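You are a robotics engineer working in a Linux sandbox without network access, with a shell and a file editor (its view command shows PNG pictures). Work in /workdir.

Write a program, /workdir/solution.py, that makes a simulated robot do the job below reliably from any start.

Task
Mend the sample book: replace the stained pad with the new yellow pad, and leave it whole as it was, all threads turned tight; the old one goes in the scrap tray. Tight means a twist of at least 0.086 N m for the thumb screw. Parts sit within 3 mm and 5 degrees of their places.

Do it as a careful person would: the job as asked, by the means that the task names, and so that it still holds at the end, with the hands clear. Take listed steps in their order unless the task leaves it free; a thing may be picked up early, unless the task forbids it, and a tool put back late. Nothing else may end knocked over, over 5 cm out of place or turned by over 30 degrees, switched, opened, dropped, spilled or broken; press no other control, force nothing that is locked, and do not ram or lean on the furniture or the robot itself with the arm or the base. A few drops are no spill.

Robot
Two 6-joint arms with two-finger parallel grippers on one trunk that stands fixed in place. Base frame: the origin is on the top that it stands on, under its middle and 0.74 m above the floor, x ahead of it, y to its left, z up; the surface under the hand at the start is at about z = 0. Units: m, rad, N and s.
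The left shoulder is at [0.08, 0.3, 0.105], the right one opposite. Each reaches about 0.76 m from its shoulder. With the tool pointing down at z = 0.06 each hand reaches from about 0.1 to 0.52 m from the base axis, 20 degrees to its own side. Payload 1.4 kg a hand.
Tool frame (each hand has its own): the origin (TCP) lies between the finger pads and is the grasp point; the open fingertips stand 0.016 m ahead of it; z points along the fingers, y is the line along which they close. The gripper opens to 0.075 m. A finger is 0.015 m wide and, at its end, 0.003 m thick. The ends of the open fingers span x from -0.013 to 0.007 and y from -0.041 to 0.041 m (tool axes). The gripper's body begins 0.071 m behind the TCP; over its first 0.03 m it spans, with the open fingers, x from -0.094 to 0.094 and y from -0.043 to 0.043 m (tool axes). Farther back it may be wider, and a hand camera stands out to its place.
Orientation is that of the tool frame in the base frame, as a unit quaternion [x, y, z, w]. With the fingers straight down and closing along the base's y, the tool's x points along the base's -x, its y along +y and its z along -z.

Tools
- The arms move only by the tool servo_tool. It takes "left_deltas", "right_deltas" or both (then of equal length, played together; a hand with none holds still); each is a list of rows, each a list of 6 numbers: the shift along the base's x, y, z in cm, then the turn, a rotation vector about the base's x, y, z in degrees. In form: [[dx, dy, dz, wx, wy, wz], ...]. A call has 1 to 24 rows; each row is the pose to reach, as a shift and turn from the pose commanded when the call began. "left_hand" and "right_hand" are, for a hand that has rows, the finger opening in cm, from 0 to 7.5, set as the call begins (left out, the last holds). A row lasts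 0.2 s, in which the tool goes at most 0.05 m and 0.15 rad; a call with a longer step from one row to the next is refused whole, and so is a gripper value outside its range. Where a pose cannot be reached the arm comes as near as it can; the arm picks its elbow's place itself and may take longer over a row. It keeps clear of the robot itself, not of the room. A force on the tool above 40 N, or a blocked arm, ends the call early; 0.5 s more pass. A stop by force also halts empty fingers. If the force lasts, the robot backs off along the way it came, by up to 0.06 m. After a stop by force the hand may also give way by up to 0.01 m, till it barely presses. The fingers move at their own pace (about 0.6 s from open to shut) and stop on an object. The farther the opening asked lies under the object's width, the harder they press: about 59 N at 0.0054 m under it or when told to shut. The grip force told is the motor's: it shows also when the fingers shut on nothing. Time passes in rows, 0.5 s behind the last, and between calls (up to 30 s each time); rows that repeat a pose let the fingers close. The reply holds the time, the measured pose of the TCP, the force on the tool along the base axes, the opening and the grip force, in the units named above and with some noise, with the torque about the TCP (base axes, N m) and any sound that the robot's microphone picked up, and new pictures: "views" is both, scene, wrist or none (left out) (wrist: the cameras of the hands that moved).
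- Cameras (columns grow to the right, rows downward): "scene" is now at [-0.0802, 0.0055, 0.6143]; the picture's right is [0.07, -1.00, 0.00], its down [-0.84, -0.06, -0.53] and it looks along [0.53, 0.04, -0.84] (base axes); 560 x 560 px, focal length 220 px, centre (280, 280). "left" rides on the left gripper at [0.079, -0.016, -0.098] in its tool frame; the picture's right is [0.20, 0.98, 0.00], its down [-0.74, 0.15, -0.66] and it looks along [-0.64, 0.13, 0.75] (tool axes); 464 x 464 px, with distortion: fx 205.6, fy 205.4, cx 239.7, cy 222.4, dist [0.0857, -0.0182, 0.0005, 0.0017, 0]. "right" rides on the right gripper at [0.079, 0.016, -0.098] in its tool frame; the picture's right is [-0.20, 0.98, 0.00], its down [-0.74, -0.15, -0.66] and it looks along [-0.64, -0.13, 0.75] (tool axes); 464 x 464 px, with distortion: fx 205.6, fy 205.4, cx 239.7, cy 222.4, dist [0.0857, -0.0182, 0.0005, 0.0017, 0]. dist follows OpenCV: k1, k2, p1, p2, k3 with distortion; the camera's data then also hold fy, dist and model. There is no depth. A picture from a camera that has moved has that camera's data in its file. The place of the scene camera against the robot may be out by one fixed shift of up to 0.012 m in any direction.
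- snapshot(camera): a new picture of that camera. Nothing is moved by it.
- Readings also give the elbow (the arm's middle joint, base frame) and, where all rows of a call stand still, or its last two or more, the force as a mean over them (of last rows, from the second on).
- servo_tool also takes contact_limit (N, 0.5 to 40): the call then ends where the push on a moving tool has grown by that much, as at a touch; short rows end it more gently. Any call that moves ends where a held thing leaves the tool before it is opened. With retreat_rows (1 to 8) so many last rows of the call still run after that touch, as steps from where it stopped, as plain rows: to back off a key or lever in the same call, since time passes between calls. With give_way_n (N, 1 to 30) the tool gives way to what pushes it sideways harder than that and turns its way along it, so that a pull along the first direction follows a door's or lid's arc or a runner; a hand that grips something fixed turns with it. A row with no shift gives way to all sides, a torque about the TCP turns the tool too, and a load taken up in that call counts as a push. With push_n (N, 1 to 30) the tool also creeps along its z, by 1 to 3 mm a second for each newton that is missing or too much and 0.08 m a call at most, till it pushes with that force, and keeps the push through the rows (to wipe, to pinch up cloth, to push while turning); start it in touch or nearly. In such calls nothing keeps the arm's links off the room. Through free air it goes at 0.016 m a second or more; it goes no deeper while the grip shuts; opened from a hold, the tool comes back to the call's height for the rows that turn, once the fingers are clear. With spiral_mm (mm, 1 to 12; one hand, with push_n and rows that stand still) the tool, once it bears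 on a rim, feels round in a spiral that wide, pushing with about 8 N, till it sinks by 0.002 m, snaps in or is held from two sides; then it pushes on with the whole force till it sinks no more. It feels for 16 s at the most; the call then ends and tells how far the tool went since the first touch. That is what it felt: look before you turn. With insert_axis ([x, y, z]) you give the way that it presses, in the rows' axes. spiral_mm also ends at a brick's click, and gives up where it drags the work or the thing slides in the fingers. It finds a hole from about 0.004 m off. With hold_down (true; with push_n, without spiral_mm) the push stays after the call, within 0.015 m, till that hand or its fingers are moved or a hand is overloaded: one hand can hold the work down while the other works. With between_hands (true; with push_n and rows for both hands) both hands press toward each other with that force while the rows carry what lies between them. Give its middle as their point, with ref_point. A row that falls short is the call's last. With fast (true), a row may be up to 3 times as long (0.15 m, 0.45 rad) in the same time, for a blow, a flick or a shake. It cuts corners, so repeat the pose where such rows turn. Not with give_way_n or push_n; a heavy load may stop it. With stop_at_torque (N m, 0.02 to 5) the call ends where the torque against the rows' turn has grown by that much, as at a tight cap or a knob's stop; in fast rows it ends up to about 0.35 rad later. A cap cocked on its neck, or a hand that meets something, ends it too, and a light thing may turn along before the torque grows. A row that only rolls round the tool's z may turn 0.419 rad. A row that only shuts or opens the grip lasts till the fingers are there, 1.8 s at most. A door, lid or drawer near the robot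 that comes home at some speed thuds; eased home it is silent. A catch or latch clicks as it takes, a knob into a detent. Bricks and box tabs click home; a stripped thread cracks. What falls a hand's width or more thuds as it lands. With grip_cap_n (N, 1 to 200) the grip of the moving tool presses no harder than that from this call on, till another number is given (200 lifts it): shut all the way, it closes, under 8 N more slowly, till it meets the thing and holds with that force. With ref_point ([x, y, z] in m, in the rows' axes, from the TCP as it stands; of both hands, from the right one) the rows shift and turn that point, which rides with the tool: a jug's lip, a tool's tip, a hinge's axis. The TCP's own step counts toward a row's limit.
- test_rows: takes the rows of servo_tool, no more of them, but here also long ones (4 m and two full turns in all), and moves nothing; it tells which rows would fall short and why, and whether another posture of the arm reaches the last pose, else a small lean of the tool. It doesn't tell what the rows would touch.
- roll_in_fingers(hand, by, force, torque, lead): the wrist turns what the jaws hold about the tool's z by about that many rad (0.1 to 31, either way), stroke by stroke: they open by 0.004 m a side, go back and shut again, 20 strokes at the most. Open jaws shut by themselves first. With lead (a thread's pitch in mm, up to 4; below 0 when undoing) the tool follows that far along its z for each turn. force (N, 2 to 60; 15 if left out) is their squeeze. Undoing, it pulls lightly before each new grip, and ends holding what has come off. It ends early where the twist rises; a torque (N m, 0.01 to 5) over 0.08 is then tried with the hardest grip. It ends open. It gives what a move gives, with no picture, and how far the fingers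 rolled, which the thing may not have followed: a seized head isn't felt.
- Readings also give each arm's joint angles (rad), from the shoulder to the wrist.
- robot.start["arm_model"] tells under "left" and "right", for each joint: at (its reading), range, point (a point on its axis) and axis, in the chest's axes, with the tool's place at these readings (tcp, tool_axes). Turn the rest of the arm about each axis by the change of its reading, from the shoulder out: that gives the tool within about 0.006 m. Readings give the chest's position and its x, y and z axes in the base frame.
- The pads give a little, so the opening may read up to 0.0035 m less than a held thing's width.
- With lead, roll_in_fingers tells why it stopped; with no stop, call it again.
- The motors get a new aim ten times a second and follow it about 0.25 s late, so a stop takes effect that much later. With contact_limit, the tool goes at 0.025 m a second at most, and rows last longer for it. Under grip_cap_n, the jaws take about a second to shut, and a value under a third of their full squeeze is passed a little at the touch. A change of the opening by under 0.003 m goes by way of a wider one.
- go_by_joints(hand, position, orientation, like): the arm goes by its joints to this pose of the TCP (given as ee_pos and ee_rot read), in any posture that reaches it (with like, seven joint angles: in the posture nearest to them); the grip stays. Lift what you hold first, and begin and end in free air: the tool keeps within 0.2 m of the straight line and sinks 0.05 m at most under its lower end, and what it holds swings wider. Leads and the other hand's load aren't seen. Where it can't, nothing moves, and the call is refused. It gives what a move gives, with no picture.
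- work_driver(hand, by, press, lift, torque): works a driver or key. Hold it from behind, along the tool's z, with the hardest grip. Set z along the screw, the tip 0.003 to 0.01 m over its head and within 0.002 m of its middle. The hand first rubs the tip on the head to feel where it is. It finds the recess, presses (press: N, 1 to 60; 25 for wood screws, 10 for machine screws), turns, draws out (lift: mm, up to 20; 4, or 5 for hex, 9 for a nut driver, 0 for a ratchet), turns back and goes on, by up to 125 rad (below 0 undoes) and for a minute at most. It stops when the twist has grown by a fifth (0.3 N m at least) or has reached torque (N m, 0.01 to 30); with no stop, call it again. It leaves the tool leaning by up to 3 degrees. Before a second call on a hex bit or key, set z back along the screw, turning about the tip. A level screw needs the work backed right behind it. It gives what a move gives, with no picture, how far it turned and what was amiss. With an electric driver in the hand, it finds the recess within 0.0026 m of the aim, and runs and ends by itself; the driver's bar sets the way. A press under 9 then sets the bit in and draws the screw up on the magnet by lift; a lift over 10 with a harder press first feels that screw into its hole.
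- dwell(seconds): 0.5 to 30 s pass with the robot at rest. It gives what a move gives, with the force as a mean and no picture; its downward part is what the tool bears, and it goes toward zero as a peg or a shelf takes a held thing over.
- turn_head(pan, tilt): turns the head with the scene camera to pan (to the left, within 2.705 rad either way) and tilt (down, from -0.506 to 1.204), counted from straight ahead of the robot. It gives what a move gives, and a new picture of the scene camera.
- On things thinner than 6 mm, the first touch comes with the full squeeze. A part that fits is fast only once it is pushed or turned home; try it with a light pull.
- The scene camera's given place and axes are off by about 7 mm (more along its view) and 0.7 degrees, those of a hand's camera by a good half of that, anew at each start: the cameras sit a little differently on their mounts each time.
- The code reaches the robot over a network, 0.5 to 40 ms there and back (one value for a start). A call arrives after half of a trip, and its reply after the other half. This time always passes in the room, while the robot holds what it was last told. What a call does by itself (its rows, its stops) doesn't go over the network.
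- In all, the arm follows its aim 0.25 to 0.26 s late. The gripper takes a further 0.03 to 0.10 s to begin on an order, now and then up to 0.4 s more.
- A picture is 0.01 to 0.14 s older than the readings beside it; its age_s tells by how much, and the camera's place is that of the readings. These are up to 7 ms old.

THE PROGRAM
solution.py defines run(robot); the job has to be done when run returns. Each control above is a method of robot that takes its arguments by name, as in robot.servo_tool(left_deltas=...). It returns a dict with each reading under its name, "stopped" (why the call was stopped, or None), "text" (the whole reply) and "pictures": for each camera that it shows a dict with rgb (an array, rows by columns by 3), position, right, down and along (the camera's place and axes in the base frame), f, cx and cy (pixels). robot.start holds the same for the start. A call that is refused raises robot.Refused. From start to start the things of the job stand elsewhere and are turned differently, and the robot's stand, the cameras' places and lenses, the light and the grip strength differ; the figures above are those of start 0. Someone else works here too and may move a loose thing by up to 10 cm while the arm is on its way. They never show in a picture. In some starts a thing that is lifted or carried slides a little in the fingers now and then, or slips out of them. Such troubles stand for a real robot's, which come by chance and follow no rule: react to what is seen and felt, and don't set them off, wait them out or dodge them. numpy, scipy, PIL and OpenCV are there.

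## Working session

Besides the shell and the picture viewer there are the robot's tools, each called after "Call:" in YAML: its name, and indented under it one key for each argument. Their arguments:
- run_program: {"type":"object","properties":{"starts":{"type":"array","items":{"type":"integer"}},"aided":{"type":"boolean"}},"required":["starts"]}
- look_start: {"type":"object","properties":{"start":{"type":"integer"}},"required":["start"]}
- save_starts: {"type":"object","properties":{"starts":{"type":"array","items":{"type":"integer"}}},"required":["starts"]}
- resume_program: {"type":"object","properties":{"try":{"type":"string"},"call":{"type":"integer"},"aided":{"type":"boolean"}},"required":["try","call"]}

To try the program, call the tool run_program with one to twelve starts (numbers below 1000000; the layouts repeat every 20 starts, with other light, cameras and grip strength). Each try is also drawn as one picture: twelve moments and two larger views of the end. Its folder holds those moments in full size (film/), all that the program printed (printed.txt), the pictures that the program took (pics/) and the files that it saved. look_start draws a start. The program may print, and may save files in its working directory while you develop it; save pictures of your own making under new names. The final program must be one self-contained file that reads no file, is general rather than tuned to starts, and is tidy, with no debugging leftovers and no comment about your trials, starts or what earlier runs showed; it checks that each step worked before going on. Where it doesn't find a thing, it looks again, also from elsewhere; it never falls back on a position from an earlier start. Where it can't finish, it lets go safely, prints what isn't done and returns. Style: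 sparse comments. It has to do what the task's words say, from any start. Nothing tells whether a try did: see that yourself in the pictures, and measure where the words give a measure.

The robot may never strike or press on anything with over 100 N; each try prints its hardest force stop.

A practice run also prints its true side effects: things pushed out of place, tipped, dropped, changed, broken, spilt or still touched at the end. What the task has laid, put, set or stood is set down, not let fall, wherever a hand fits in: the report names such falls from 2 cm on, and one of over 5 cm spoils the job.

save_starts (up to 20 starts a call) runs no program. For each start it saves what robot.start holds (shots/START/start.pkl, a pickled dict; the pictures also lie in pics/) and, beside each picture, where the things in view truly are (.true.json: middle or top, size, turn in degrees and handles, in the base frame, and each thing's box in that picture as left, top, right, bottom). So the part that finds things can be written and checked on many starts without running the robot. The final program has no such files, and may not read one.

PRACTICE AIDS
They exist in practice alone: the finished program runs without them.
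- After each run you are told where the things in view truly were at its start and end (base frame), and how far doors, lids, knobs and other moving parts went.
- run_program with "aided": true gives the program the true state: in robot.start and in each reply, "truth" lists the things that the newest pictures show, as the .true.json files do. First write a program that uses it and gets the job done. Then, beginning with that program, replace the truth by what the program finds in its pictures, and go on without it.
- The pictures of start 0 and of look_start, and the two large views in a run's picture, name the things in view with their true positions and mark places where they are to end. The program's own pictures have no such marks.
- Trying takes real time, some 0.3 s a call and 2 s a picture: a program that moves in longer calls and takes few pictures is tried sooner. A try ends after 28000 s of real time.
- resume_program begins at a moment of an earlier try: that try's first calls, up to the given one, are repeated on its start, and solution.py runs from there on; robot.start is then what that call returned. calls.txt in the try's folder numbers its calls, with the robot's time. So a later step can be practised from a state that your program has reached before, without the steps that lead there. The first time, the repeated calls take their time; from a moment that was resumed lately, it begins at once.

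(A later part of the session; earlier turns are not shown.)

```bash
cd /workdir; ls; wc -l src/*.py; cat stub.py; cat flow.py; cat dev.py
```

```text
__pycache__
dev.py
flow.py
off.py
old
pics
replay.py
runs
shots
solution.py
src
start0
stub.py
tmp
util.py
   97 src/a_geometry.py
  171 src/b_model.py
  402 src/c_vision.py
  268 src/d_arm.py
  119 src/e_world.py
  654 src/f_job.py
 1711 total
import sys; sys.path.insert(0, '/workdir')
from flow import *
def run(robot):
    w = begin(Job, robot)
    guarded(w, lambda: flow(w))
from dev import *
from f_job import *
TAGS = ['board', 'begunr', 'begun', 'parkedl', 'parkedr', 'cover', 'old', 'stacked', 'covered', 'tightl', 'tightr']
def flow(w, first=None, last=None):
    steps = list(zip(TAGS, w.steps()))
    for n, st in steps[TAGS.index(first) + 1 if first else 0:TAGS.index(last) + 1 if last else None]:
        if not w.achieve(*st[1:]): print('NOT DONE', st[0]); break
        w.save(n)
    if not last: w.finish(); note(w.robot.n, 'finished')
"""development wrapper: logs calls, fits and checkpoints"""
import sys, os, pickle, time
sys.path.insert(0, '/workdir'); sys.path.insert(0, '/workdir/src')
from util import *
class Rec:
    def __init__(s, robot):
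        s._r = robot; s.start = robot.start; s.Refused = robot.Refused; s.n = 0; s.truth = robot.start.get('truth'); s.t = 0
        s.log = []; s.looks = []
    def __getattr__(s, name):
        if name.startswith('_'): raise AttributeError(name)
        def f(**kw):
            r = getattr(s._r, name)(**kw); s.n += 1; s.t = r.get('time_s', s.t)
            if r.get('truth'): s.truth = r['truth']
            s.log.append((s.n, name, kw, {k: v for k, v in r.items() if k != 'pictures'}))
            return r
        return f
def note(*a):
    with open('notes.txt', 'a') as f: print(*a, file=f)
def extra(r):
    return [l for l in r['text'].split('\n') if not any(l.startswith(p) for p in ('time_s', 'left_', 'right_', 'chest', 'head pan'))]
def mixin(Base):
    class Dev(Base):
        def look(self, arm, *a, **kw):
            before = arm.tool; pre = [(b.pose, b.holder and b.holder.name) for b in self.bodies]; cam, G = arm.camera(); cc = G @ arm.cov @ G.T
            v = super().look(arm, *a, **kw); R = self.robot
            R.looks.append(dict(n=R.n, arm=arm.name, png=cv2.imencode('.png', v.rgb.astype(np.uint8))[1], f=v.f, centre=v.centre, dist=v.dist, cam0=cam, cov=cc, cam=v.pose, mount=arm.mount, finger_mount=arm.finger_mount, slack=arm.slack, error=arm.error, merits=v.merits,
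                                tool=arm.tool, opening=arm.opening, held=arm.held and arm.held.name, pre=pre, post=[(b.name, b.pose, b.cov, b.shown, b.seen) for b in self.bodies],
                                truth=[self.true(b) for b in self.bodies] if self.origin is not None else None))
            os.makedirs('fit', exist_ok=True)
            cv2.imwrite(f'fit/{R.n:04d}.jpg', draw(v)[:680, :, ::-1], [1, 90])
            w = [b for b in self.bodies if (b.cov is not None or b in (self.board, self.book)) and not b.lost]
            note(R.n, 'look', arm.name[0], (arm.tool[:3, 3] * 1000).round(1), 'jump', (gap(arm.tool, before) * U).round(1), 'book', (gap(self.book.pose, np.eye(4)) * U)[[0, 1, 2, 5]].round(1), 'w%d' % np.argmax(v.merits), ' '.join('%s:%d/%.2f' % (b.name[:4], b.shown, b.seen) for b in w if b.shown))
            return v
        def true(self, body):
            """true pose numbers in the board frame"""
            T = self.robot.truth or []
            name = {'new pad': 'yellow pad', 'cover': 'titled cover', 'book': 'back cover', 'work board': 'grey work board'}.get(body.name, 'thumb screw' if 'screw' in body.name else body.name)
            c = [t for t in T if t['name'] == name and 'centre' in t]
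            if not c: return None
            t = min(c, key=lambda t: np.linalg.norm(np.array(t['centre']) - self.origin - body.pose[:3, 3]))
            return ((np.array(t['centre']) - self.origin) * 1000).round().astype(int).tolist(), t['yaw'] + 90, t['tilt']
        def tell(self, body):
            mid = body.pose @ [0, 0, .0025 if 'screw' in body.name else body.middle[2], 1]
            note(self.robot.n, body.name, 'est', mid[:3] * 1000, (Rotation.from_matrix(body.pose[:3, :3]).as_rotvec() * U[3:]).round(1), 'true', self.true(body))
        def hunted(self, clues, thing, pose, evidence):
            from off import wire
            if pose is None: return note(self.robot.n, 'HUNT', thing.name, 'nothing')
            keep = thing.pose; thing.pose = pose; scr = 'screw' in thing.name
            mid = (pose @ [0, 0, .0025 if scr else thing.middle[2], 1])[:3] * 1000
            note(self.robot.n, 'HUNT', thing.name, mid, 'tilt %.0f head %.0f' % (np.degrees(np.arccos(pose[2, 2].clip(-1, 1))), np.degrees(np.arctan2(pose[1, 2], pose[0, 2]) if scr else np.arctan2(pose[1, 0], pose[0, 0]))), 'ev %.0f/%d' % (np.sum(evidence), np.count_nonzero(evidence)), 'true', self.true(thing))
            ims = [wire(c.view, [thing], mid, *((30, 6) if scr else (180, 1))) for c in clues]; thing.pose = keep
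            cv2.imwrite(f'hunt{self.robot.n:04d}.jpg', np.hstack(ims)[..., ::-1])
        def achieve(self, step, *a):
            import builtins
            def f(*b):
                try: return step(*b)
                except Exception as e: note(self.robot.n, 'TROUBLE', repr(e)[:200]); raise
            return super().achieve(f, *a)
        def debug(self, tag, thing, goal):
            note(self.robot.n, tag, gap(thing.pose, goal) * U, 'true', self.true(thing))
        def save(self, tag):
            R = self.robot; self.ncalls = R.n; self.robot = None; shots = [a.shots for a in self.arms]
            for a in self.arms: a.shots = []
            cls = self.__class__; self.__class__ = Base
            pickle.dump(self, open(f'state_{tag}.pkl', 'wb'))
            self.__class__ = cls; self.robot = R
            for a, s in zip(self.arms, shots): a.shots = s
            note(R.n, 'CHECKPOINT', tag, 't=%.0f' % R.t)
    return Dev
from scipy.spatial.transform import Rotation
from a_geometry import gap
def begin(Base, robot, state=None):
    R = Rec(robot); Dev = mixin(Base)
    if state:
        w = pickle.load(open(state, 'rb')); w.__class__ = Dev; w.robot = R; R.n = getattr(w, 'ncalls', 190)
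    else:
        pickle.dump(R.start, open('start.pkl', 'wb')); w = Dev(R)
        w.origin = np.array([t for t in R.truth if t['name'] == 'back cover'][0]['centre']) * [1, 1, 0] if R.truth else None
    return w
def end(w):
    pickle.dump(w.robot.log, open('log.pkl', 'wb'))
    for k in range(0, len(w.robot.looks), 80): pickle.dump(w.robot.looks[k:k + 80], open('looks%02d.pkl' % (k // 80), 'wb'))
def guarded(w, f):
    import traceback; t0 = time.time()
    try: f()
    except Exception as e: note(traceback.format_exc()); print('FAILED', repr(e)[:150])
    note('real', round(time.time() - t0), 'sim', w.robot.t); end(w)
def resume(Base, robot, *specs):
    """specs: (run, start, tag); takes the one whose time matches"""
    import re
    def t(s): return [float(l.split('t=')[1]) for l in open(rundir(*s[:2]) + '/notes.txt') if f'CHECKPOINT {s[2]} ' in l][-1]
    s = min(specs, key=lambda s: abs(t(s) - robot.start['time_s']))
    w = begin(Base, robot, rundir(*s[:2]) + f'/state_{s[2]}.pkl'); note('resumed', s)
    return w, s[2]
```

```bash
cd /workdir; cat src/a_geometry.py src/b_model.py src/c_vision.py
```

```text
"""Mends the sample book: screws out, cover off, stained pad to scrap, new pad on, cover on, screws tight.

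All poses are 4x4 matrices in the frame of the work board: origin under the middle of the book, x toward the screws'
side, z up from the table. The hand cameras are fitted to a model of the board, which corrects the arms' readings.
"""
from itertools import product

import cv2
import numpy as np
from scipy.linalg import block_diag
from scipy.optimize import linprog
from scipy.spatial import ConvexHull
from scipy.spatial.transform import Rotation

MM = 1e-3
DEG = np.pi / 180
UP = np.array([0., 0., 1.])


# ---------------------------------------------------------------- geometry

def rot(v):
    return cv2.Rodrigues(np.asarray(v, float))[0]


def frame(R=np.eye(3), p=(0, 0, 0)):
    T = np.eye(4)
    T[:3, :3], T[:3, 3] = R, p
    return T


def at(x, y, z, yaw=0.):
    """An upright pose, from millimetres and radians."""
    return frame(rot(UP * yaw), np.array([x, y, z]) * MM)


def inv(T):
    return frame(T[:3, :3].T, -T[:3, :3].T @ T[:3, 3])


def carry(T, X):
    return X @ T[:3, :3].T + T[:3, 3]


def gap(A, B):
    """The shift and turn that take B to A."""
    return np.r_[A[:3, 3] - B[:3, 3], Rotation.from_matrix(A[:3, :3] @ B[:3, :3].T).as_rotvec()]


def moved(T, d):
    return frame(rot(d[3:]) @ T[:3, :3], T[:3, 3] + d[:3])


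def raised(T, dz):
    return frame(T[:3, :3], T[:3, 3] + UP * dz)


def heading(T):
    return np.arctan2(T[1, 0], T[0, 0])


def tilt(T):
    return np.arccos(np.clip(T[2, 2], -1, 1))


def pointing(yaw, lean=0.):
    """Fingers down, the camera looking toward yaw, the fingers leaning that way by lean."""
    return rot(UP * yaw) @ np.diag([-1., 1., -1.]) @ rot([0, -lean, 0])


def within(A, B, tolerance):
    """Whether two poses agree within six tolerances in mm and degrees."""
    return (np.abs(gap(A, B)) < np.array(tolerance) * np.repeat([MM, DEG], 3)).all()


def align(a, b):
    """The smallest rotation that takes the direction a to b."""
    axis = np.cross(a, b)
    return rot(axis / (np.linalg.norm(axis) + 1e-12) * np.arctan2(np.linalg.norm(axis), np.dot(a, b)))


def lever(arm):
    """Carries a shift and turn about one point over to a point that lies arm from it."""
    A = np.eye(6)
    A[:3, 3:] = np.cross(np.eye(3), arm).T
    return A


def spread(shift, turn, axes=np.eye(3)):
    """Covariance of a pose from its deviations (mm, degrees) along the given axes."""
    R = np.kron(np.eye(2), axes)
    return R @ np.diag(np.r_[np.ones(3) * shift * MM, np.ones(3) * turn * DEG] ** 2 + 1e-11) @ R.T


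def grid(dx, dy, step):
    x, y = np.meshgrid(np.arange(-dx, dx + 1e-6, step), np.arange(-dy, dy + 1e-6, step))
    return np.c_[x.ravel(), y.ravel(), np.zeros(x.size)] * MM
from a_geometry import *
# ---------------------------------------------------------------- models of the things

COLOURS = dict(board=(170, 170, 168), table=(200, 155, 105), wood=(130, 88, 62), brass=(190, 150, 50),
               red=(150, 55, 50), label=(235, 230, 210), yellow=(225, 185, 85), green=(55, 110, 50),
               blue=(45, 80, 125), tray=(50, 50, 52), bore=(45, 28, 18), punch=(105, 82, 30),
               hand=(45, 45, 45), air=(110, 110, 110))
STUFF = {name: i for i, name in enumerate(COLOURS)}


def shade(rgb):
    """Two colour ratios and a little brightness, so that shadows count for little."""
    g = np.log(np.asarray(rgb, np.float32) + 6)
    return np.stack([g[..., 0] - g[..., 1], g[..., 1] - g[..., 2], 0.25 * g.mean(-1)], -1)


SHADES = shade(list(COLOURS.values()))


class Solid:
    """A convex piece, from its corners in mm; trust weighs its edges in a fit."""

    def __init__(self, corners, stuff, trust=1.):
        v = np.array(corners, float) * MM
        hull = ConvexHull(v)
        self.planes, face = np.unique(hull.equations.round(7), axis=0, return_inverse=True)
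        self.stuff, self.trust, self.corners = STUFF[stuff], trust, v
        edges = [(v[np.delete(tri, k)], (face[i], face[j]))
                 for i, (tri, near) in enumerate(zip(hull.simplices, hull.neighbors))
                 for k, j in enumerate(near) if i < j and face[i] != face[j]]
        self.ends, self.sides = map(np.array, zip(*edges))
        run = self.ends[:, 1] - self.ends[:, 0]
        count = np.ceil(np.linalg.norm(run, axis=1) / MM).clip(1, 400 if trust else 1).astype(int)
        self.edge = np.repeat(np.arange(len(count)), count)
        self.runs = (run / count[:, None])[self.edge]
        self.points = self.ends[self.edge, 0] + self.runs * (np.concatenate([*map(np.arange, count)])[:, None] + 0.5)
        self.mid = (v.min(0) + v.max(0)) / 2
        self.radius = np.linalg.norm(v - self.mid, axis=1).max()
        self.group = self.edge if len(self.planes) < 10 else (self.points - self.mid > 0) @ [1, 2, 0]

    def hit(self, eye, rays):
        depth, face = np.full(len(rays), np.inf), np.zeros(len(rays), int)
        c = self.mid - eye
        near = np.flatnonzero(c @ c - (rays @ c) ** 2 < self.radius ** 2)
        rate = rays[near] @ self.planes[:, :3].T
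        rate[np.abs(rate) < 1e-12] = 1e-12
        t = -(self.planes[:, :3] @ eye + self.planes[:, 3]) / rate
        enter = np.where(rate < 0, t, -np.inf)
        first = enter.max(1)
        ok = (first > 0) & (first <= np.where(rate > 0, t, np.inf).min(1))
        depth[near[ok]], face[near] = first[ok], enter.argmax(1)
        return depth, face


def box(x, y, dx, dy, z0, z1, stuff, trust=1.):
    return Solid([(x + a * dx / 2, y + b * dy / 2, z) for a in (-1, 1) for b in (-1, 1) for z in (z0, z1)],
                 stuff, trust)


def disc(x, y, width, z0, z1, stuff, trust=1., sides=16):
    turns = np.arange(sides) * 2 * np.pi / sides
    return Solid([(x + width / 2 * np.cos(a), y + width / 2 * np.sin(a), z) for a in turns for z in (z0, z1)],
                 stuff, trust)


class Body:
    """Solids that move together. skin holds the points on which it may rest, cov is how far its pose may be off,
    and seen is the share of its edges that was last found."""

    def __init__(self, name, solids, pose=np.eye(4), width=0., skin=None):
        self.name, self.solids, self.pose, self.cov = name, solids, pose, None
        self.width, self.middle, self.skin = width * MM, solids[0].mid, skin
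        self.holder, self.seat, self.seen, self.lost, self.sought = None, None, 0., False, False


POSTS = [(15, 55), (15, -55)]
PARKING = [(110, 24), (110, -24)]
RESTS = [(-60, 225), (30, 225), (120, 225), (40, -225), (130, -225)]
BOARD_TOP, REST_TOP, BLOCK_TOP, GREEN_TOP, PAD_TOP, POST_TOP, COVER_TOP, TRAY_FLOOR = 12, 20, 24, 34, 43, 46, 47, 16
SHANK, HEAD_TOP = 8, 13
PITCH, THREAD = 0.7 * MM, 6


def make_board():
    solids = [box(0, 0, 1600, 2000, -20, 0, 'table', 0), box(25, 0, 300, 680, 0, BOARD_TOP, 'board'),
              box(110, 0, 32, 90, BOARD_TOP, BLOCK_TOP, 'wood')]
    solids += [box(x, y + side, 68, 10, BOARD_TOP, 19.8, 'wood') for x, y in RESTS for side in (-35, 35)]
    solids += [disc(x, y, 6.2, 23, 24.02, 'bore') for x, y in PARKING]
    leaflet = [(x, y, z) for x, z in ((198, 0), (265, 270), (400, 270), (400, 0)) for y in (-330, 330)]
    solids += [Solid(leaflet, 'hand', 0)]
    for a in (-1, 1):
        for b in (-1, 1):
            solids += [box(a * 33.9, b * 75.3, 7.4, 32.6, BOARD_TOP, 16.7, 'brass', 0.25),
                       box(a * 25.8, b * 87.9, 23.6, 7.4, BOARD_TOP, 16.7, 'brass', 0.25)]
    return Body('work board', solids)


def make_book():
    solids = [box(0, 0, 58, 166, BOARD_TOP, 16, 'red', 0.1), box(0, 0, 52, 160, 16, 25, 'blue', 0.1),
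              box(0, 0, 52, 160, 25, GREEN_TOP, 'green')]
    return Body('book', solids + [disc(x, y, 6, GREEN_TOP, POST_TOP, 'brass', 0.5) for x, y in POSTS])


def underside(dx, dy):
    points = grid(dx, dy, 3)
    return points[np.hypot(points[:, 0] / MM - POSTS[0][0], np.abs(points[:, 1]) / MM - POSTS[0][1]) > 6]


def make_pad(name, pose):
    solids = [box(0, 0, 52, 160, 0, 9, 'yellow')] + [disc(x, y, 8.2, 8.9, 9.02, 'punch') for x, y in POSTS]
    return Body(name, solids, pose, 52, underside(24, 78))


def make_cover(pose):
    solids = [box(0, 0, 58, 166, 0, 4, 'red'), box(-10, 0, 22.4, 100.6, 3.97, 4.03, 'label', 1.5)]
    return Body('cover', solids, pose, 58, underside(27, 81))


class Screw(Body):
    """A thumb screw with its post and its hole in the block; its origin is under its collar."""

    def __init__(self, name, post, hole):
        solids = [disc(0, 0, 21.7, 3.3, HEAD_TOP, 'brass', sides=36), disc(0, 0, 10, 0, 3.3, 'brass', 0),
                  disc(0, 0, 4, -SHANK, 0, 'brass', 0)]
        super().__init__(name, solids, at(*post, COVER_TOP), 22, np.vstack([solid.corners for solid in solids]))
        self.post, self.hole, self.started, self.offers = post, at(*hole, BLOCK_TOP), False, 0

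    def on_post(self, turns, yaw=0.):
        """Its pose in the book when it is this many turns from tight."""
        return raised(at(*self.post, COVER_TOP, yaw), PITCH * np.clip(turns, 0, THREAD))

    @property
    def turns(self):
        return (self.seat[2, 3] - COVER_TOP * MM) / PITCH


def make_tray(pose):
    rim = [(41, 100), (47.5, 93.5), (47.5, -93.5), (41, -100), (-41, -100), (-47.5, -93.5), (-47.5, 93.5), (-41, 100)]
    walls = [Solid([(x - np.sign(x) * inset, y - np.sign(y) * inset, z) for x, y in ends
                    for inset, z in ((0, 22), (3, 22), (5.5, 0), (8.5, 0))], 'tray', 0.2)
             for ends in zip(rim, rim[1:] + rim[:1])]
    return Body('scrap tray', walls + [box(0, 0, 80, 185, 0, TRAY_FLOOR - BOARD_TOP, 'tray', 0)], pose)


# Sections through a finger (tool axes, mm): z, front x, back x, thickness.
FINGER = np.array([(-72, 9, -75, 31), (-42, 8, -50, 17.2), (-13, 6.6, -31, 6.5), (17, 5, -8, 2.6)])


def make_hand(tool, opening, slack):
    """What the gripper hides from view, grown by slack (mm)."""
    solids = [Solid([(x + np.sign(x) * slack, side * (opening / MM / 2 + y), z + slack)
                     for z, *xs, thick in part for x in xs for y in (-slack, thick + slack)], 'hand', 0)
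              for part in (FINGER[2:], FINGER[:3]) for side in (-1, 1)]
    solids += [box(-38, 0, 104, 96, -260, -58, 'hand', 0)]
    return Body('hand', solids, tool)


def hand_points(width, opening):
    """Points that fill the room which the gripper needs to close from this opening on this width."""
    z = np.arange(17., -72, -3)
    front, back, thick = (np.interp(z, FINGER[:, 0], column) for column in FINGER.T[1:])
    way = (opening - width) / MM / 2 + thick + 2
    fingers = [np.c_[back + a * (front - back), side * (width / MM / 2 + b * way), z] * MM
               for a in np.linspace(0, 1, 7) for b in np.linspace(0, 1, 5) for side in (-1, 1)]
    return np.vstack([*fingers, grid(94, 43, 8) - UP * 71 * MM])


# Edges of a finger as its camera sees them (tool axes, mm, y from the gripping face) and the points taken on each.
FINGER_EDGES = [((7.86, 17.09, -42), (6.52, 6.41, -12.91), 12), ((6.52, 6.41, -12.91), (4.8, 2.49, 16.86), 12),
                ((4.8, 0, 16.86), (-7.92, 0, 16.86), 4), ((-7.92, 0, 16.86), (-26.56, 0, -8), 8),
                ((-26.56, 0, -8), (-46.74, 0, -38), 8)]
from b_model import *
# ---------------------------------------------------------------- seeing

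# how far an edge is sought, and the misfit that counts as usual (px), stage by stage
NEAR = ((3, 0.8), (2, 0.5), (1.5, 0.35))
WIDE = ((8, 3), (5, 1.5)) + NEAR
FAR = ((24, 6), (20, 5), (12, 3)) + WIDE


class View:
    def __init__(self, picture):
        self.rgb = picture['rgb'].astype(np.float32)
        self.shade = shade(cv2.GaussianBlur(self.rgb, (0, 0), 0.8))
        self.size = np.array(self.rgb.shape[1::-1])
        self.f = np.array([picture['f'], picture.get('fy', picture['f'])])
        self.centre = np.array([picture['cx'], picture['cy']]) - 0.5
        self.dist = np.array(picture.get('dist', np.zeros(5)), float)
        axes = np.array([picture['right'], picture['down'], picture['along']]).T
        self.pose = self.told = frame(Rotation.from_matrix(axes).as_matrix(), picture['position'])

    def bend(self, p):
        k1, k2, p1, p2, k3 = self.dist
        x, y = p[..., 0], p[..., 1]
        r = np.minimum(x * x + y * y, 3.5)
        g = 1 + r * (k1 + r * (k2 + r * k3))
        return np.stack([x * g + 2 * p1 * x * y + p2 * (r + 2 * x * x),
                         y * g + p1 * (r + 2 * y * y) + 2 * p2 * x * y], -1)

    def pixel(self, X):
        Y = (X - self.pose[:3, 3]) @ self.pose[:3, :3]
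        return self.bend(Y[..., :2] / np.maximum(Y[..., 2:], 1e-3)) * self.f + self.centre

    def ray(self, uv):
        want = (uv - self.centre) / self.f
        p = want.copy()
        for _ in range(8):
            p += 0.9 * (want - self.bend(p))
        d = np.concatenate([p, np.ones_like(p[..., :1])], -1) @ self.pose[:3, :3].T
        return d / np.linalg.norm(d, axis=-1, keepdims=True)

    def inside(self, uv, rim=4):
        return ((uv > rim) & (uv < self.size - 1 - rim)).all(-1)

    def normals(self, X, along):
        t = self.pixel(X + 0.01 * along) - self.pixel(X)
        return t[:, ::-1] * [-1, 1] / (np.linalg.norm(t, axis=1)[:, None] + 1e-12)


def sample(image, uv):
    n = uv.size // 2
    grid = np.zeros((n // 1000 + 1, 1000, 2), np.float32)
    grid.reshape(-1, 2)[:n] = uv.reshape(-1, 2)
    out = cv2.remap(image, grid, None, cv2.INTER_LINEAR, borderMode=cv2.BORDER_REPLICATE)
    return out.reshape(-1, 3)[:n].reshape(*uv.shape[:-1], 3)


def pick(edges, which):
    return {key: value[which] for key, value in edges.items()}


def cast(eye, rays, bodies):
    """Depth, stuff and surface normal of the model along these rays."""
    shape, rays = rays.shape[:-1], rays.reshape(-1, 3)
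    depth, stuff, facing = np.full(len(rays), np.inf), np.full(len(rays), -1), np.zeros((len(rays), 3))
    for body in bodies:
        R = body.pose[:3, :3]
        origin, local = carry(inv(body.pose), eye), rays @ R
        for solid in body.solids:
            t, face = solid.hit(origin, local)
            m = t < depth
            depth[m], stuff[m], facing[m] = t[m], solid.stuff, solid.planes[face[m], :3] @ R.T
    return depth.reshape(shape), stuff.reshape(shape), facing.reshape(*shape, 3)


def relief(bodies):
    """Gives a function that tells by how much points clear the tops of the bodies."""
    rays = grid(400, 500, 2) - 50 * UP
    rays /= np.linalg.norm(rays, axis=1)[:, None]
    top = (50 + cast(50 * UP, rays, bodies)[0] * rays[:, 2]).reshape(501, 401)

    def room(pose, points):
        X = carry(pose, points)
        column, row = (X[:, :2] / MM / 2 + [200.5, 250.5]).astype(int).clip(0, [400, 500]).T
        return X[:, 2] - top[row, column]
    return room


def outline(view, bodies, wanted, step=3., margin=2.5):
    """Points on the visible outlines of the wanted bodies, step pixels apart, with the stuff expected on either side."""
    parts = []
    for k, body in enumerate(wanted):
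        eye = carry(inv(body.pose), view.pose[:3, 3])
< truncated lines 361-376 >
...(facing[:, [0, 3]] * facing[:, [1, 2]]).sum(-1) > 0.7).all(1)
    ok = (stuff[:, 0] == stuff[:, 1]) & (stuff[:, 2] == stuff[:, 3]) & (stuff[:, 1] != stuff[:, 2])
    nearer = np.linalg.norm(E['X'] - view.pose[:3, 3], axis=1)[:, None] - depth[:, 1:3]
    ok &= (nearer < np.where(E['sides'] == E['own'][:, None], 12, 3) * MM).all(1)
    ok &= (E['sides'] == E['own'][:, None]).any(1) & ((stuff >= 0) & (stuff != STUFF['hand'])).all(1)
    return pick(E, ok)


def seek(view, E, reach):
    """How far along its normal each edge point is found in the picture (px), and how clearly."""
    tangent = E['n'][:, None, ::-1] * [1, -1]
    want = SHADES[E['sides'][:, 1]] - SHADES[E['sides'][:, 0]]
    want /= (want ** 2).sum(1)[:, None]

    def profile(offsets):
        uv = E['uv'][:, None] + offsets[..., None] * E['n'][:, None]
        return sum(sample(view.rgb, uv + k * tangent) for k in (-1, 0, 1)) / 3

    s = np.arange(-reach - 1.5, reach + 1.51, 0.5)
    level = (shade(profile(s[None])) * want[:, None]).sum(-1)
    rise = (level[:, 6:] - level[:, :-6]).clip(0, 1)
    best = (rise * np.exp(-0.5 * (s[3:-3] / (reach + 1)) ** 2)).argmax(1)
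    offset, rise = s[3:-3][best], rise[np.arange(len(best)), best]
    if reach > 3:
        return offset, rise * (rise > 0.3)
    for _ in range(3):
        rgb = profile(offset[:, None] + np.arange(-2.5, 2.51, 0.5))
        light = rgb ** 2.2
        a, b = light[:, :2].mean(1)[:, None], light[:, -2:].mean(1)[:, None]
        mix = ((light - a) * (b - a)).sum(-1) / (((b - a) ** 2).sum(-1) + 1e-6)
        step = (0.5 - mix[:, 1:-1]).sum(1) * 0.5
        offset = offset + step.clip(-1, 1)
    a, b = rgb[:, :2].mean(1), rgb[:, -2:].mean(1)
    good = (((shade(b) - shade(a)) * want).sum(1) > 0.3) & (np.abs(step) < 0.3)
    good &= (np.abs(mix - 0.5).max(1) < 1) & (np.abs(offset) < reach + 0.5)
    return offset, good * (np.linalg.norm(b - a, axis=1) / 50).clip(0, 1) * np.where(E['clean'], 1, 0.4)


def slopes(view, E, pivot):
    """Change of each edge point along its normal for a small shift, and turn about pivot, of what it lies on."""
    G = np.stack([((view.pixel(E['X'] + 1e-5 * a) - E['uv']) * E['n']).sum(1) / 1e-5 for a in np.eye(3)], 1)
    return np.hstack([G, np.cross(E['X'] - pivot, G)])


def solve(J, r, weight, info, pull, scale):
    """Robust least squares with a prior; gives the step, its covariance and what is left."""
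    d = np.zeros(J.shape[1])
    for k in np.geomspace(4, 1, 8):
        Jw = J.T * (weight / (1 + ((r - J @ d) / (scale * k)) ** 2) ** 2 / (2 * scale) ** 2)
        H = Jw @ J + info
        d = np.linalg.solve(H, Jw @ r + info @ pull)
    return d, np.linalg.inv(H), r - J @ d


def agreement(view, E, uv, normals):
    """How well the colours beside the edge points would suit the model if the points lay at uv."""
    want = SHADES[E['sides'][:, 1]] - SHADES[E['sides'][:, 0]]
    got = sample(view.shade, uv + 2 * normals) - sample(view.shade, uv - 2 * normals)
    return ((1 - ((got - want) ** 2).sum(-1) / (want ** 2).sum(1)).clip(0, 1) * view.inside(uv)).mean(-1)


def thin(E, most):
    return pick(E, slice(None, None, len(E['X']) // most + 1))


def swing_camera(view, bodies, wanted, turn):
    """Tries turns of the camera up to this angle and keeps the one that suits the picture best."""
    E = thin(outline(view, bodies, wanted, 6), 300)
    if len(E['X']) < 10:
        return
    eye, R = view.pose[:3, 3], view.pose[:3, :3]
    steps = np.arange(-turn, turn + 1e-6, 0.015)
    turns = [rot(R @ [a, b, c]) for a in steps for b in steps for c in np.arange(-0.6 * turn, 0.61 * turn, 0.03)]
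    score = agreement(view, E, view.pixel((E['X'] - eye) @ np.array(turns) + eye), E['n'])
    view.pose = frame(turns[score.argmax()] @ R, eye)


def fit(view, cov, bodies, wanted, riding=(), swing=0., stages=WIDE):
    """Fits the camera, and those wanted bodies that have a covariance, to the picture.

    riding are the bodies that move with the camera. Returns how well the result suits the picture."""
    loose = [b for b in wanted if b.cov is not None]
    start, priors = view.pose, [b.pose for b in loose]
    links = np.eye(6 + 6 * len(loose))
    for i, b in enumerate(loose):
        if b.holder in loose:
            k = loose.index(b.holder)
            links[6 * i + 6:6 * i + 12, 6 * k + 6:6 * k + 12] = lever(b.pose[:3, 3] - b.holder.pose[:3, 3])
    info = np.linalg.inv(links @ block_diag(cov, *[b.cov for b in loose]) @ links.T)

    def ride(before):
        step = view.pose @ inv(before)
        for b in riding:
            b.pose = step @ b.pose
        priors[:] = [step @ p if b in riding else p for b, p in zip(loose, priors)]

    if swing:
        swing_camera(view, bodies, [b for b in wanted if b not in riding], swing)
        ride(start)
    for reach, scale in stages:
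        E = outline(view, bodies, wanted, 5 if reach > 2 else 3, 0.7 * reach if reach > 8 else 2.5)
        r, weight = seek(view, E, reach)
        alike = np.bincount(E['edge'], weight, 1)[E['edge']]
        J = np.zeros((len(r), len(info)))
        J[:, :6] = -slopes(view, E, view.pose[:3, 3]) * ~np.array([b in riding for b in wanted])[E['body'], None]
        for i, b in enumerate(loose):
            m = E['body'] == wanted.index(b)
            J[m, 6 * i + 6:6 * i + 12] = slopes(view, pick(E, m), b.pose[:3, 3])
        pull = np.concatenate([gap(start, view.pose)] + [gap(p, b.pose) for p, b in zip(priors, loose)])
        d, post, left = solve(J, r, 2 * weight * E['trust'] / (1 + alike / max(4, 2 * reach)), info, pull, scale)
        for i, b in enumerate(loose):
            b.pose = moved(b.pose, d[6 * i + 6:6 * i + 12])
        before, view.pose = view.pose, moved(view.pose, d[:6])
        ride(before)
    E['found'] = (weight > 0) & (np.abs(left) < 1)
    E['left'] = left
    for k, b in enumerate(wanted):
        m, across = E['body'] == k, np.abs(E['along'] @ b.pose[:3, :2]).argmax(1) == 0
        shares = [1.5 * E['found'][part].mean() for part in (m & across, m & ~across) if part.sum() > 12]
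        b.shown, b.seen = m.sum(), min([E['found'][m].sum() / max(m.sum(), 1), *shares])
    view.edges, view.cov = E, post[:6, :6]
    merit = (weight > 0) * E['trust'] / (1 + (left / 0.6) ** 2) / (1 + np.bincount(E['edge'], minlength=1)[E['edge']] / 8)
    return merit.sum() - 0.25 * (pull - d) @ info @ (pull - d)


def best_fit(view, bodies, wanted, riding, ways):
    """Fits in each way (handicap, covariance, swing, stages), keeps the best result and tells which that was."""
    def state():
        return [dict(vars(x)) for x in (view, *bodies)]

    def restore(saved):
        for x, values in zip((view, *bodies), saved):
            vars(x).update(values)

    start, merits, states = state(), [], []
    for handicap, cov, swing, stages in ways:
        restore(start)
        merits.append(fit(view, cov, bodies, wanted, riding, swing, stages) - handicap)
        states.append(state())
    restore(states[np.argmax(merits)])
    view.merits = merits
    return np.argmax(merits)


def far_edge(view, bodies, screw, axis):
    """Shifts a held screw along the tool's x to suit the far edge of its head, which no shadow blurs."""
    for reach in (5, 3, 2):
        E = outline(view, bodies, [screw], 1.)
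        E = pick(E, (E['X'] - carry(screw.pose, screw.middle)) @ axis < -7 * MM)
        if len(E['X']) < 5:
            return
        r, weight = seek(view, E, reach)
        shifts = (r / (slopes(view, E, np.zeros(3))[:, :3] @ axis))[weight > 0]
        if len(shifts) < 5:
            return
        screw.pose = frame(p=axis * np.median(shifts)) @ screw.pose


def finger_edges(view, opening):
    X, along = [], []
    for side in (-1, 1):
        for a, b, n in FINGER_EDGES:
            a, b = ((np.array(p) * MM + [0, opening / 2, 0]) * [1, side, 1] for p in (a, b))
            X.append(a + (np.arange(n)[:, None] + 1) / (n + 1) * (b - a))
            along.append(np.tile(side * (b - a), (n, 1)))
    X, along = np.vstack(X), np.vstack(along)
    return dict(X=X, uv=view.pixel(X), n=view.normals(X, along), clean=np.ones(len(X), bool),
                sides=np.tile([STUFF['hand'], STUFF['air']], (len(X), 1)))


def find_mount(shots, told):
    """The hand camera's true pose in the tool frame, from pictures of the empty fingers and their openings."""
    poses = [view.pose for view, _ in shots]
    shifts = np.mgrid[-18:19, -18:19].reshape(2, -1).T
    score = 0
    for view, opening in shots:
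        view.pose = told
        E = finger_edges(view, opening)
        uv = E['uv'] + shifts[:, None]
        rise = sample(view.shade, uv + 1.5 * E['n']) - sample(view.shade, uv - 1.5 * E['n'])
        score = score + rise[..., 2].clip(-0.1, 0.12).mean(1)
    mount = told @ frame(p=np.r_[-shifts[score.argmax()] * 0.125 / view.f, 0])
    info = np.zeros((7, 7))
    info[:6, :6], info[6, 6] = np.linalg.inv(spread(3.5, 0.3)), 0.15 ** -2
    for reach, scale in ((5, 2), (4, 1.5), (3, 1), (2, 0.5), (2, 0.3), (1.5, 0.25)):
        parts = []
        for view, opening in shots:
            view.pose = mount
            E = finger_edges(view, opening)
            parts.append((np.c_[-slopes(view, E, mount[:3, 3]), np.ones(len(E['X']))], *seek(view, E, reach)))
        J, r, weight = map(np.concatenate, zip(*parts))
        mount = moved(mount, solve(J, r, weight, info, np.r_[gap(told, mount), 0], scale)[0][:6])
    for (view, _), pose in zip(shots, poses):
        view.pose = pose
    return mount


def sweep(view, backdrop, bodies, poses, shifts):
    """Tries the bodies at each pose with each shift; gives (score, pose) of the best shift for each pose."""
    keep, found = [b.pose for b in bodies], []
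    for pose in poses:
        for b, p in zip(bodies, keep):
            b.pose = pose @ inv(keep[0]) @ p
        E = thin(outline(view, backdrop + bodies, bodies, 3), 150)
        if len(E['X']) > 5:
            score = agreement(view, E, view.pixel(E['X'] + shifts[:, None]), E['n'])
            found.append((score.max(), frame(p=shifts[score.argmax()]) @ pose))
    for b, p in zip(bodies, keep):
        b.pose = p
    return sorted(found, key=lambda f: -f[0])


class Clue:
    """How much each pixel of a picture has a thing's colour where the other bodies have not, from -1 to 1."""

    def __init__(self, view, others, thing):
        self.view, self.thing, self.own = view, thing, thing.solids[0].stuff
        rays = view.ray(np.dstack(np.meshgrid(*map(np.arange, view.size))).astype(float))
        depth, behind, _ = cast(view.pose[:3, 3], rays, others)
        self.spots = view.pose[:3, 3] + rays * np.minimum(depth, 9)[..., None]
        board = np.vstack([view.shade[behind == STUFF['board']], SHADES[STUFF['board']]])
        red, yellow, light = np.moveaxis(view.shade - np.percentile(board, [30, 30, 80], 0).diagonal(), -1, 0)
        fade = (0.11 - light).clip(0.1)         # colours pale toward the brightness of the lit board
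        if self.own == STUFF['red']:
            proof, alike = ((red - yellow / 2) / fade - 0.8) / 0.3, ['red']
        else:
            proof = np.minimum(yellow / fade - np.where(behind == STUFF['table'], 2.5, 1.9), red / fade + 0.3) / 0.5
            alike = ['yellow', 'brass', 'punch']
        blind = np.isin(behind, [-1, STUFF['hand'], *(STUFF[name] for name in alike)])
        self.proof = proof.clip(-1, 1) * (cv2.dilate(blind.astype(np.uint8), np.ones((3, 3))) == 0)

    def evidence(self, pose):
        """The pixels that the thing would cover at this pose."""
        corners = [carry(pose, solid.corners) for solid in self.thing.solids]
        shapes = [cv2.convexHull((self.view.pixel(X).clip(-500, 1000) * 16).astype(np.int32)) for X in corners]
        ends = np.vstack(shapes)[:, 0] // 16
        (x0, y0), (x1, y1) = ends.min(0).clip(0, self.view.size - 1), (ends.max(0) + 2).clip(1, self.view.size)
        mask = np.zeros((y1 - y0, x1 - x0), np.uint8)
        for solid, shape in zip(self.thing.solids, shapes):
            cv2.fillConvexPoly(mask, shape - np.int32([x0, y0]) * 16, int(solid.stuff == self.own), shift=4)
        in_front = self.spots[y0:y1, x0:x1, 2] > corners[0][:, 2].max()
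        return self.proof[y0:y1, x0:x1][(mask > 0) & ~in_front]


def settle(thing, pose, room):
    """The pose in which the thing comes to rest from this one."""
    for limit in (0.2, 0.2, 0.1, 0.05):
        middle = frame(p=carry(pose, thing.middle))
        x, y, _ = carry(inv(middle) @ pose, thing.skin).T
        dz, *turn = linprog([1, 0, 0], -np.c_[np.ones(len(x)), y, -x], room(pose, thing.skin),
                            bounds=[(None, None), (-limit, limit), (-limit, limit)]).x
        pose = middle @ frame(rot([*turn, 0]), UP * dz) @ inv(middle) @ pose
    return pose


def hunt(clues, thing, room, places, luck):
    """The pose that covers most of the thing's colour: one of the places, or one that lies on the other bodies."""
    if isinstance(thing, Screw):
        rocking, attitudes = 0.4, [(0, 180), (0, 0), *product(range(0, 360, 20), (25, 51, 90))]
    else:
        rocking, attitudes = 0.2, product(range(-70, 71, 10), (0,))
    attitudes = [rot(UP * yaw * DEG) @ rot([0, tip * DEG, 0]) for yaw, tip in attitudes]

    def worth(pose):
        return sum(clue.evidence(pose).sum() for clue in clues)

    def rated(R, middle):
        pose = frame(R, middle - R @ thing.middle)
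        pose = raised(pose, -room(pose, thing.skin).min())
        unsteady = -0.995 < R[2, 2] < -0.35
        return worth(pose) * (1 - 8 * carry(pose, thing.middle)[2]) * (1 - 0.1 * unsteady), pose

    def climb(found, size, rocking):
        for _ in range(12):
            d = luck.normal(size=5) * size * (luck.random(5) < 0.6)
            R, middle = found[1][:3, :3], carry(found[1], thing.middle)
            other = rated(rot(d[2:] * [rocking, rocking, 0.4]) @ R, middle + np.r_[d[:2], 0] * thing.width / 3)
            found = other if other[0] > found[0] else found
        return found

    def best(found, count):
        return sorted(found, key=lambda f: -f[0])[:count]

    spots = np.vstack([clue.spots[cv2.erode(clue.proof, np.ones((3, 3))) > 0.5] for clue in clues])
    spots = spots[np.linalg.norm(spots - thing.pose[:3, 3], axis=1) < 0.3]
    if not len(spots):
        return None
    found = best([rated(attitudes[k % len(attitudes)], spot) for k, spot in enumerate(luck.choice(spots, 700))], 8)
    for size in (1, 0.7, 0.5):
        found = best([climb(f, size, rocking) for f in found], 8)
    found += [climb(climb(rated(R, carry(found[0][1], thing.middle)), 0.4, 0), 0.25, 0) for R in attitudes]
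    for size, keep in zip(np.geomspace(0.5, 0.04, 20), np.geomspace(24, 3, 20).astype(int)):
        found = [climb(f, size, rocking) for f in best(found, keep)]
    rivals = [(pose, 1) for _, pose in found] + [(settle(thing, pose, room), 1.04) for _, pose in found]
    return max(rivals + [(pose, 1.08) for pose in places], key=lambda rival: worth(rival[0]) * rival[1])[0]
```

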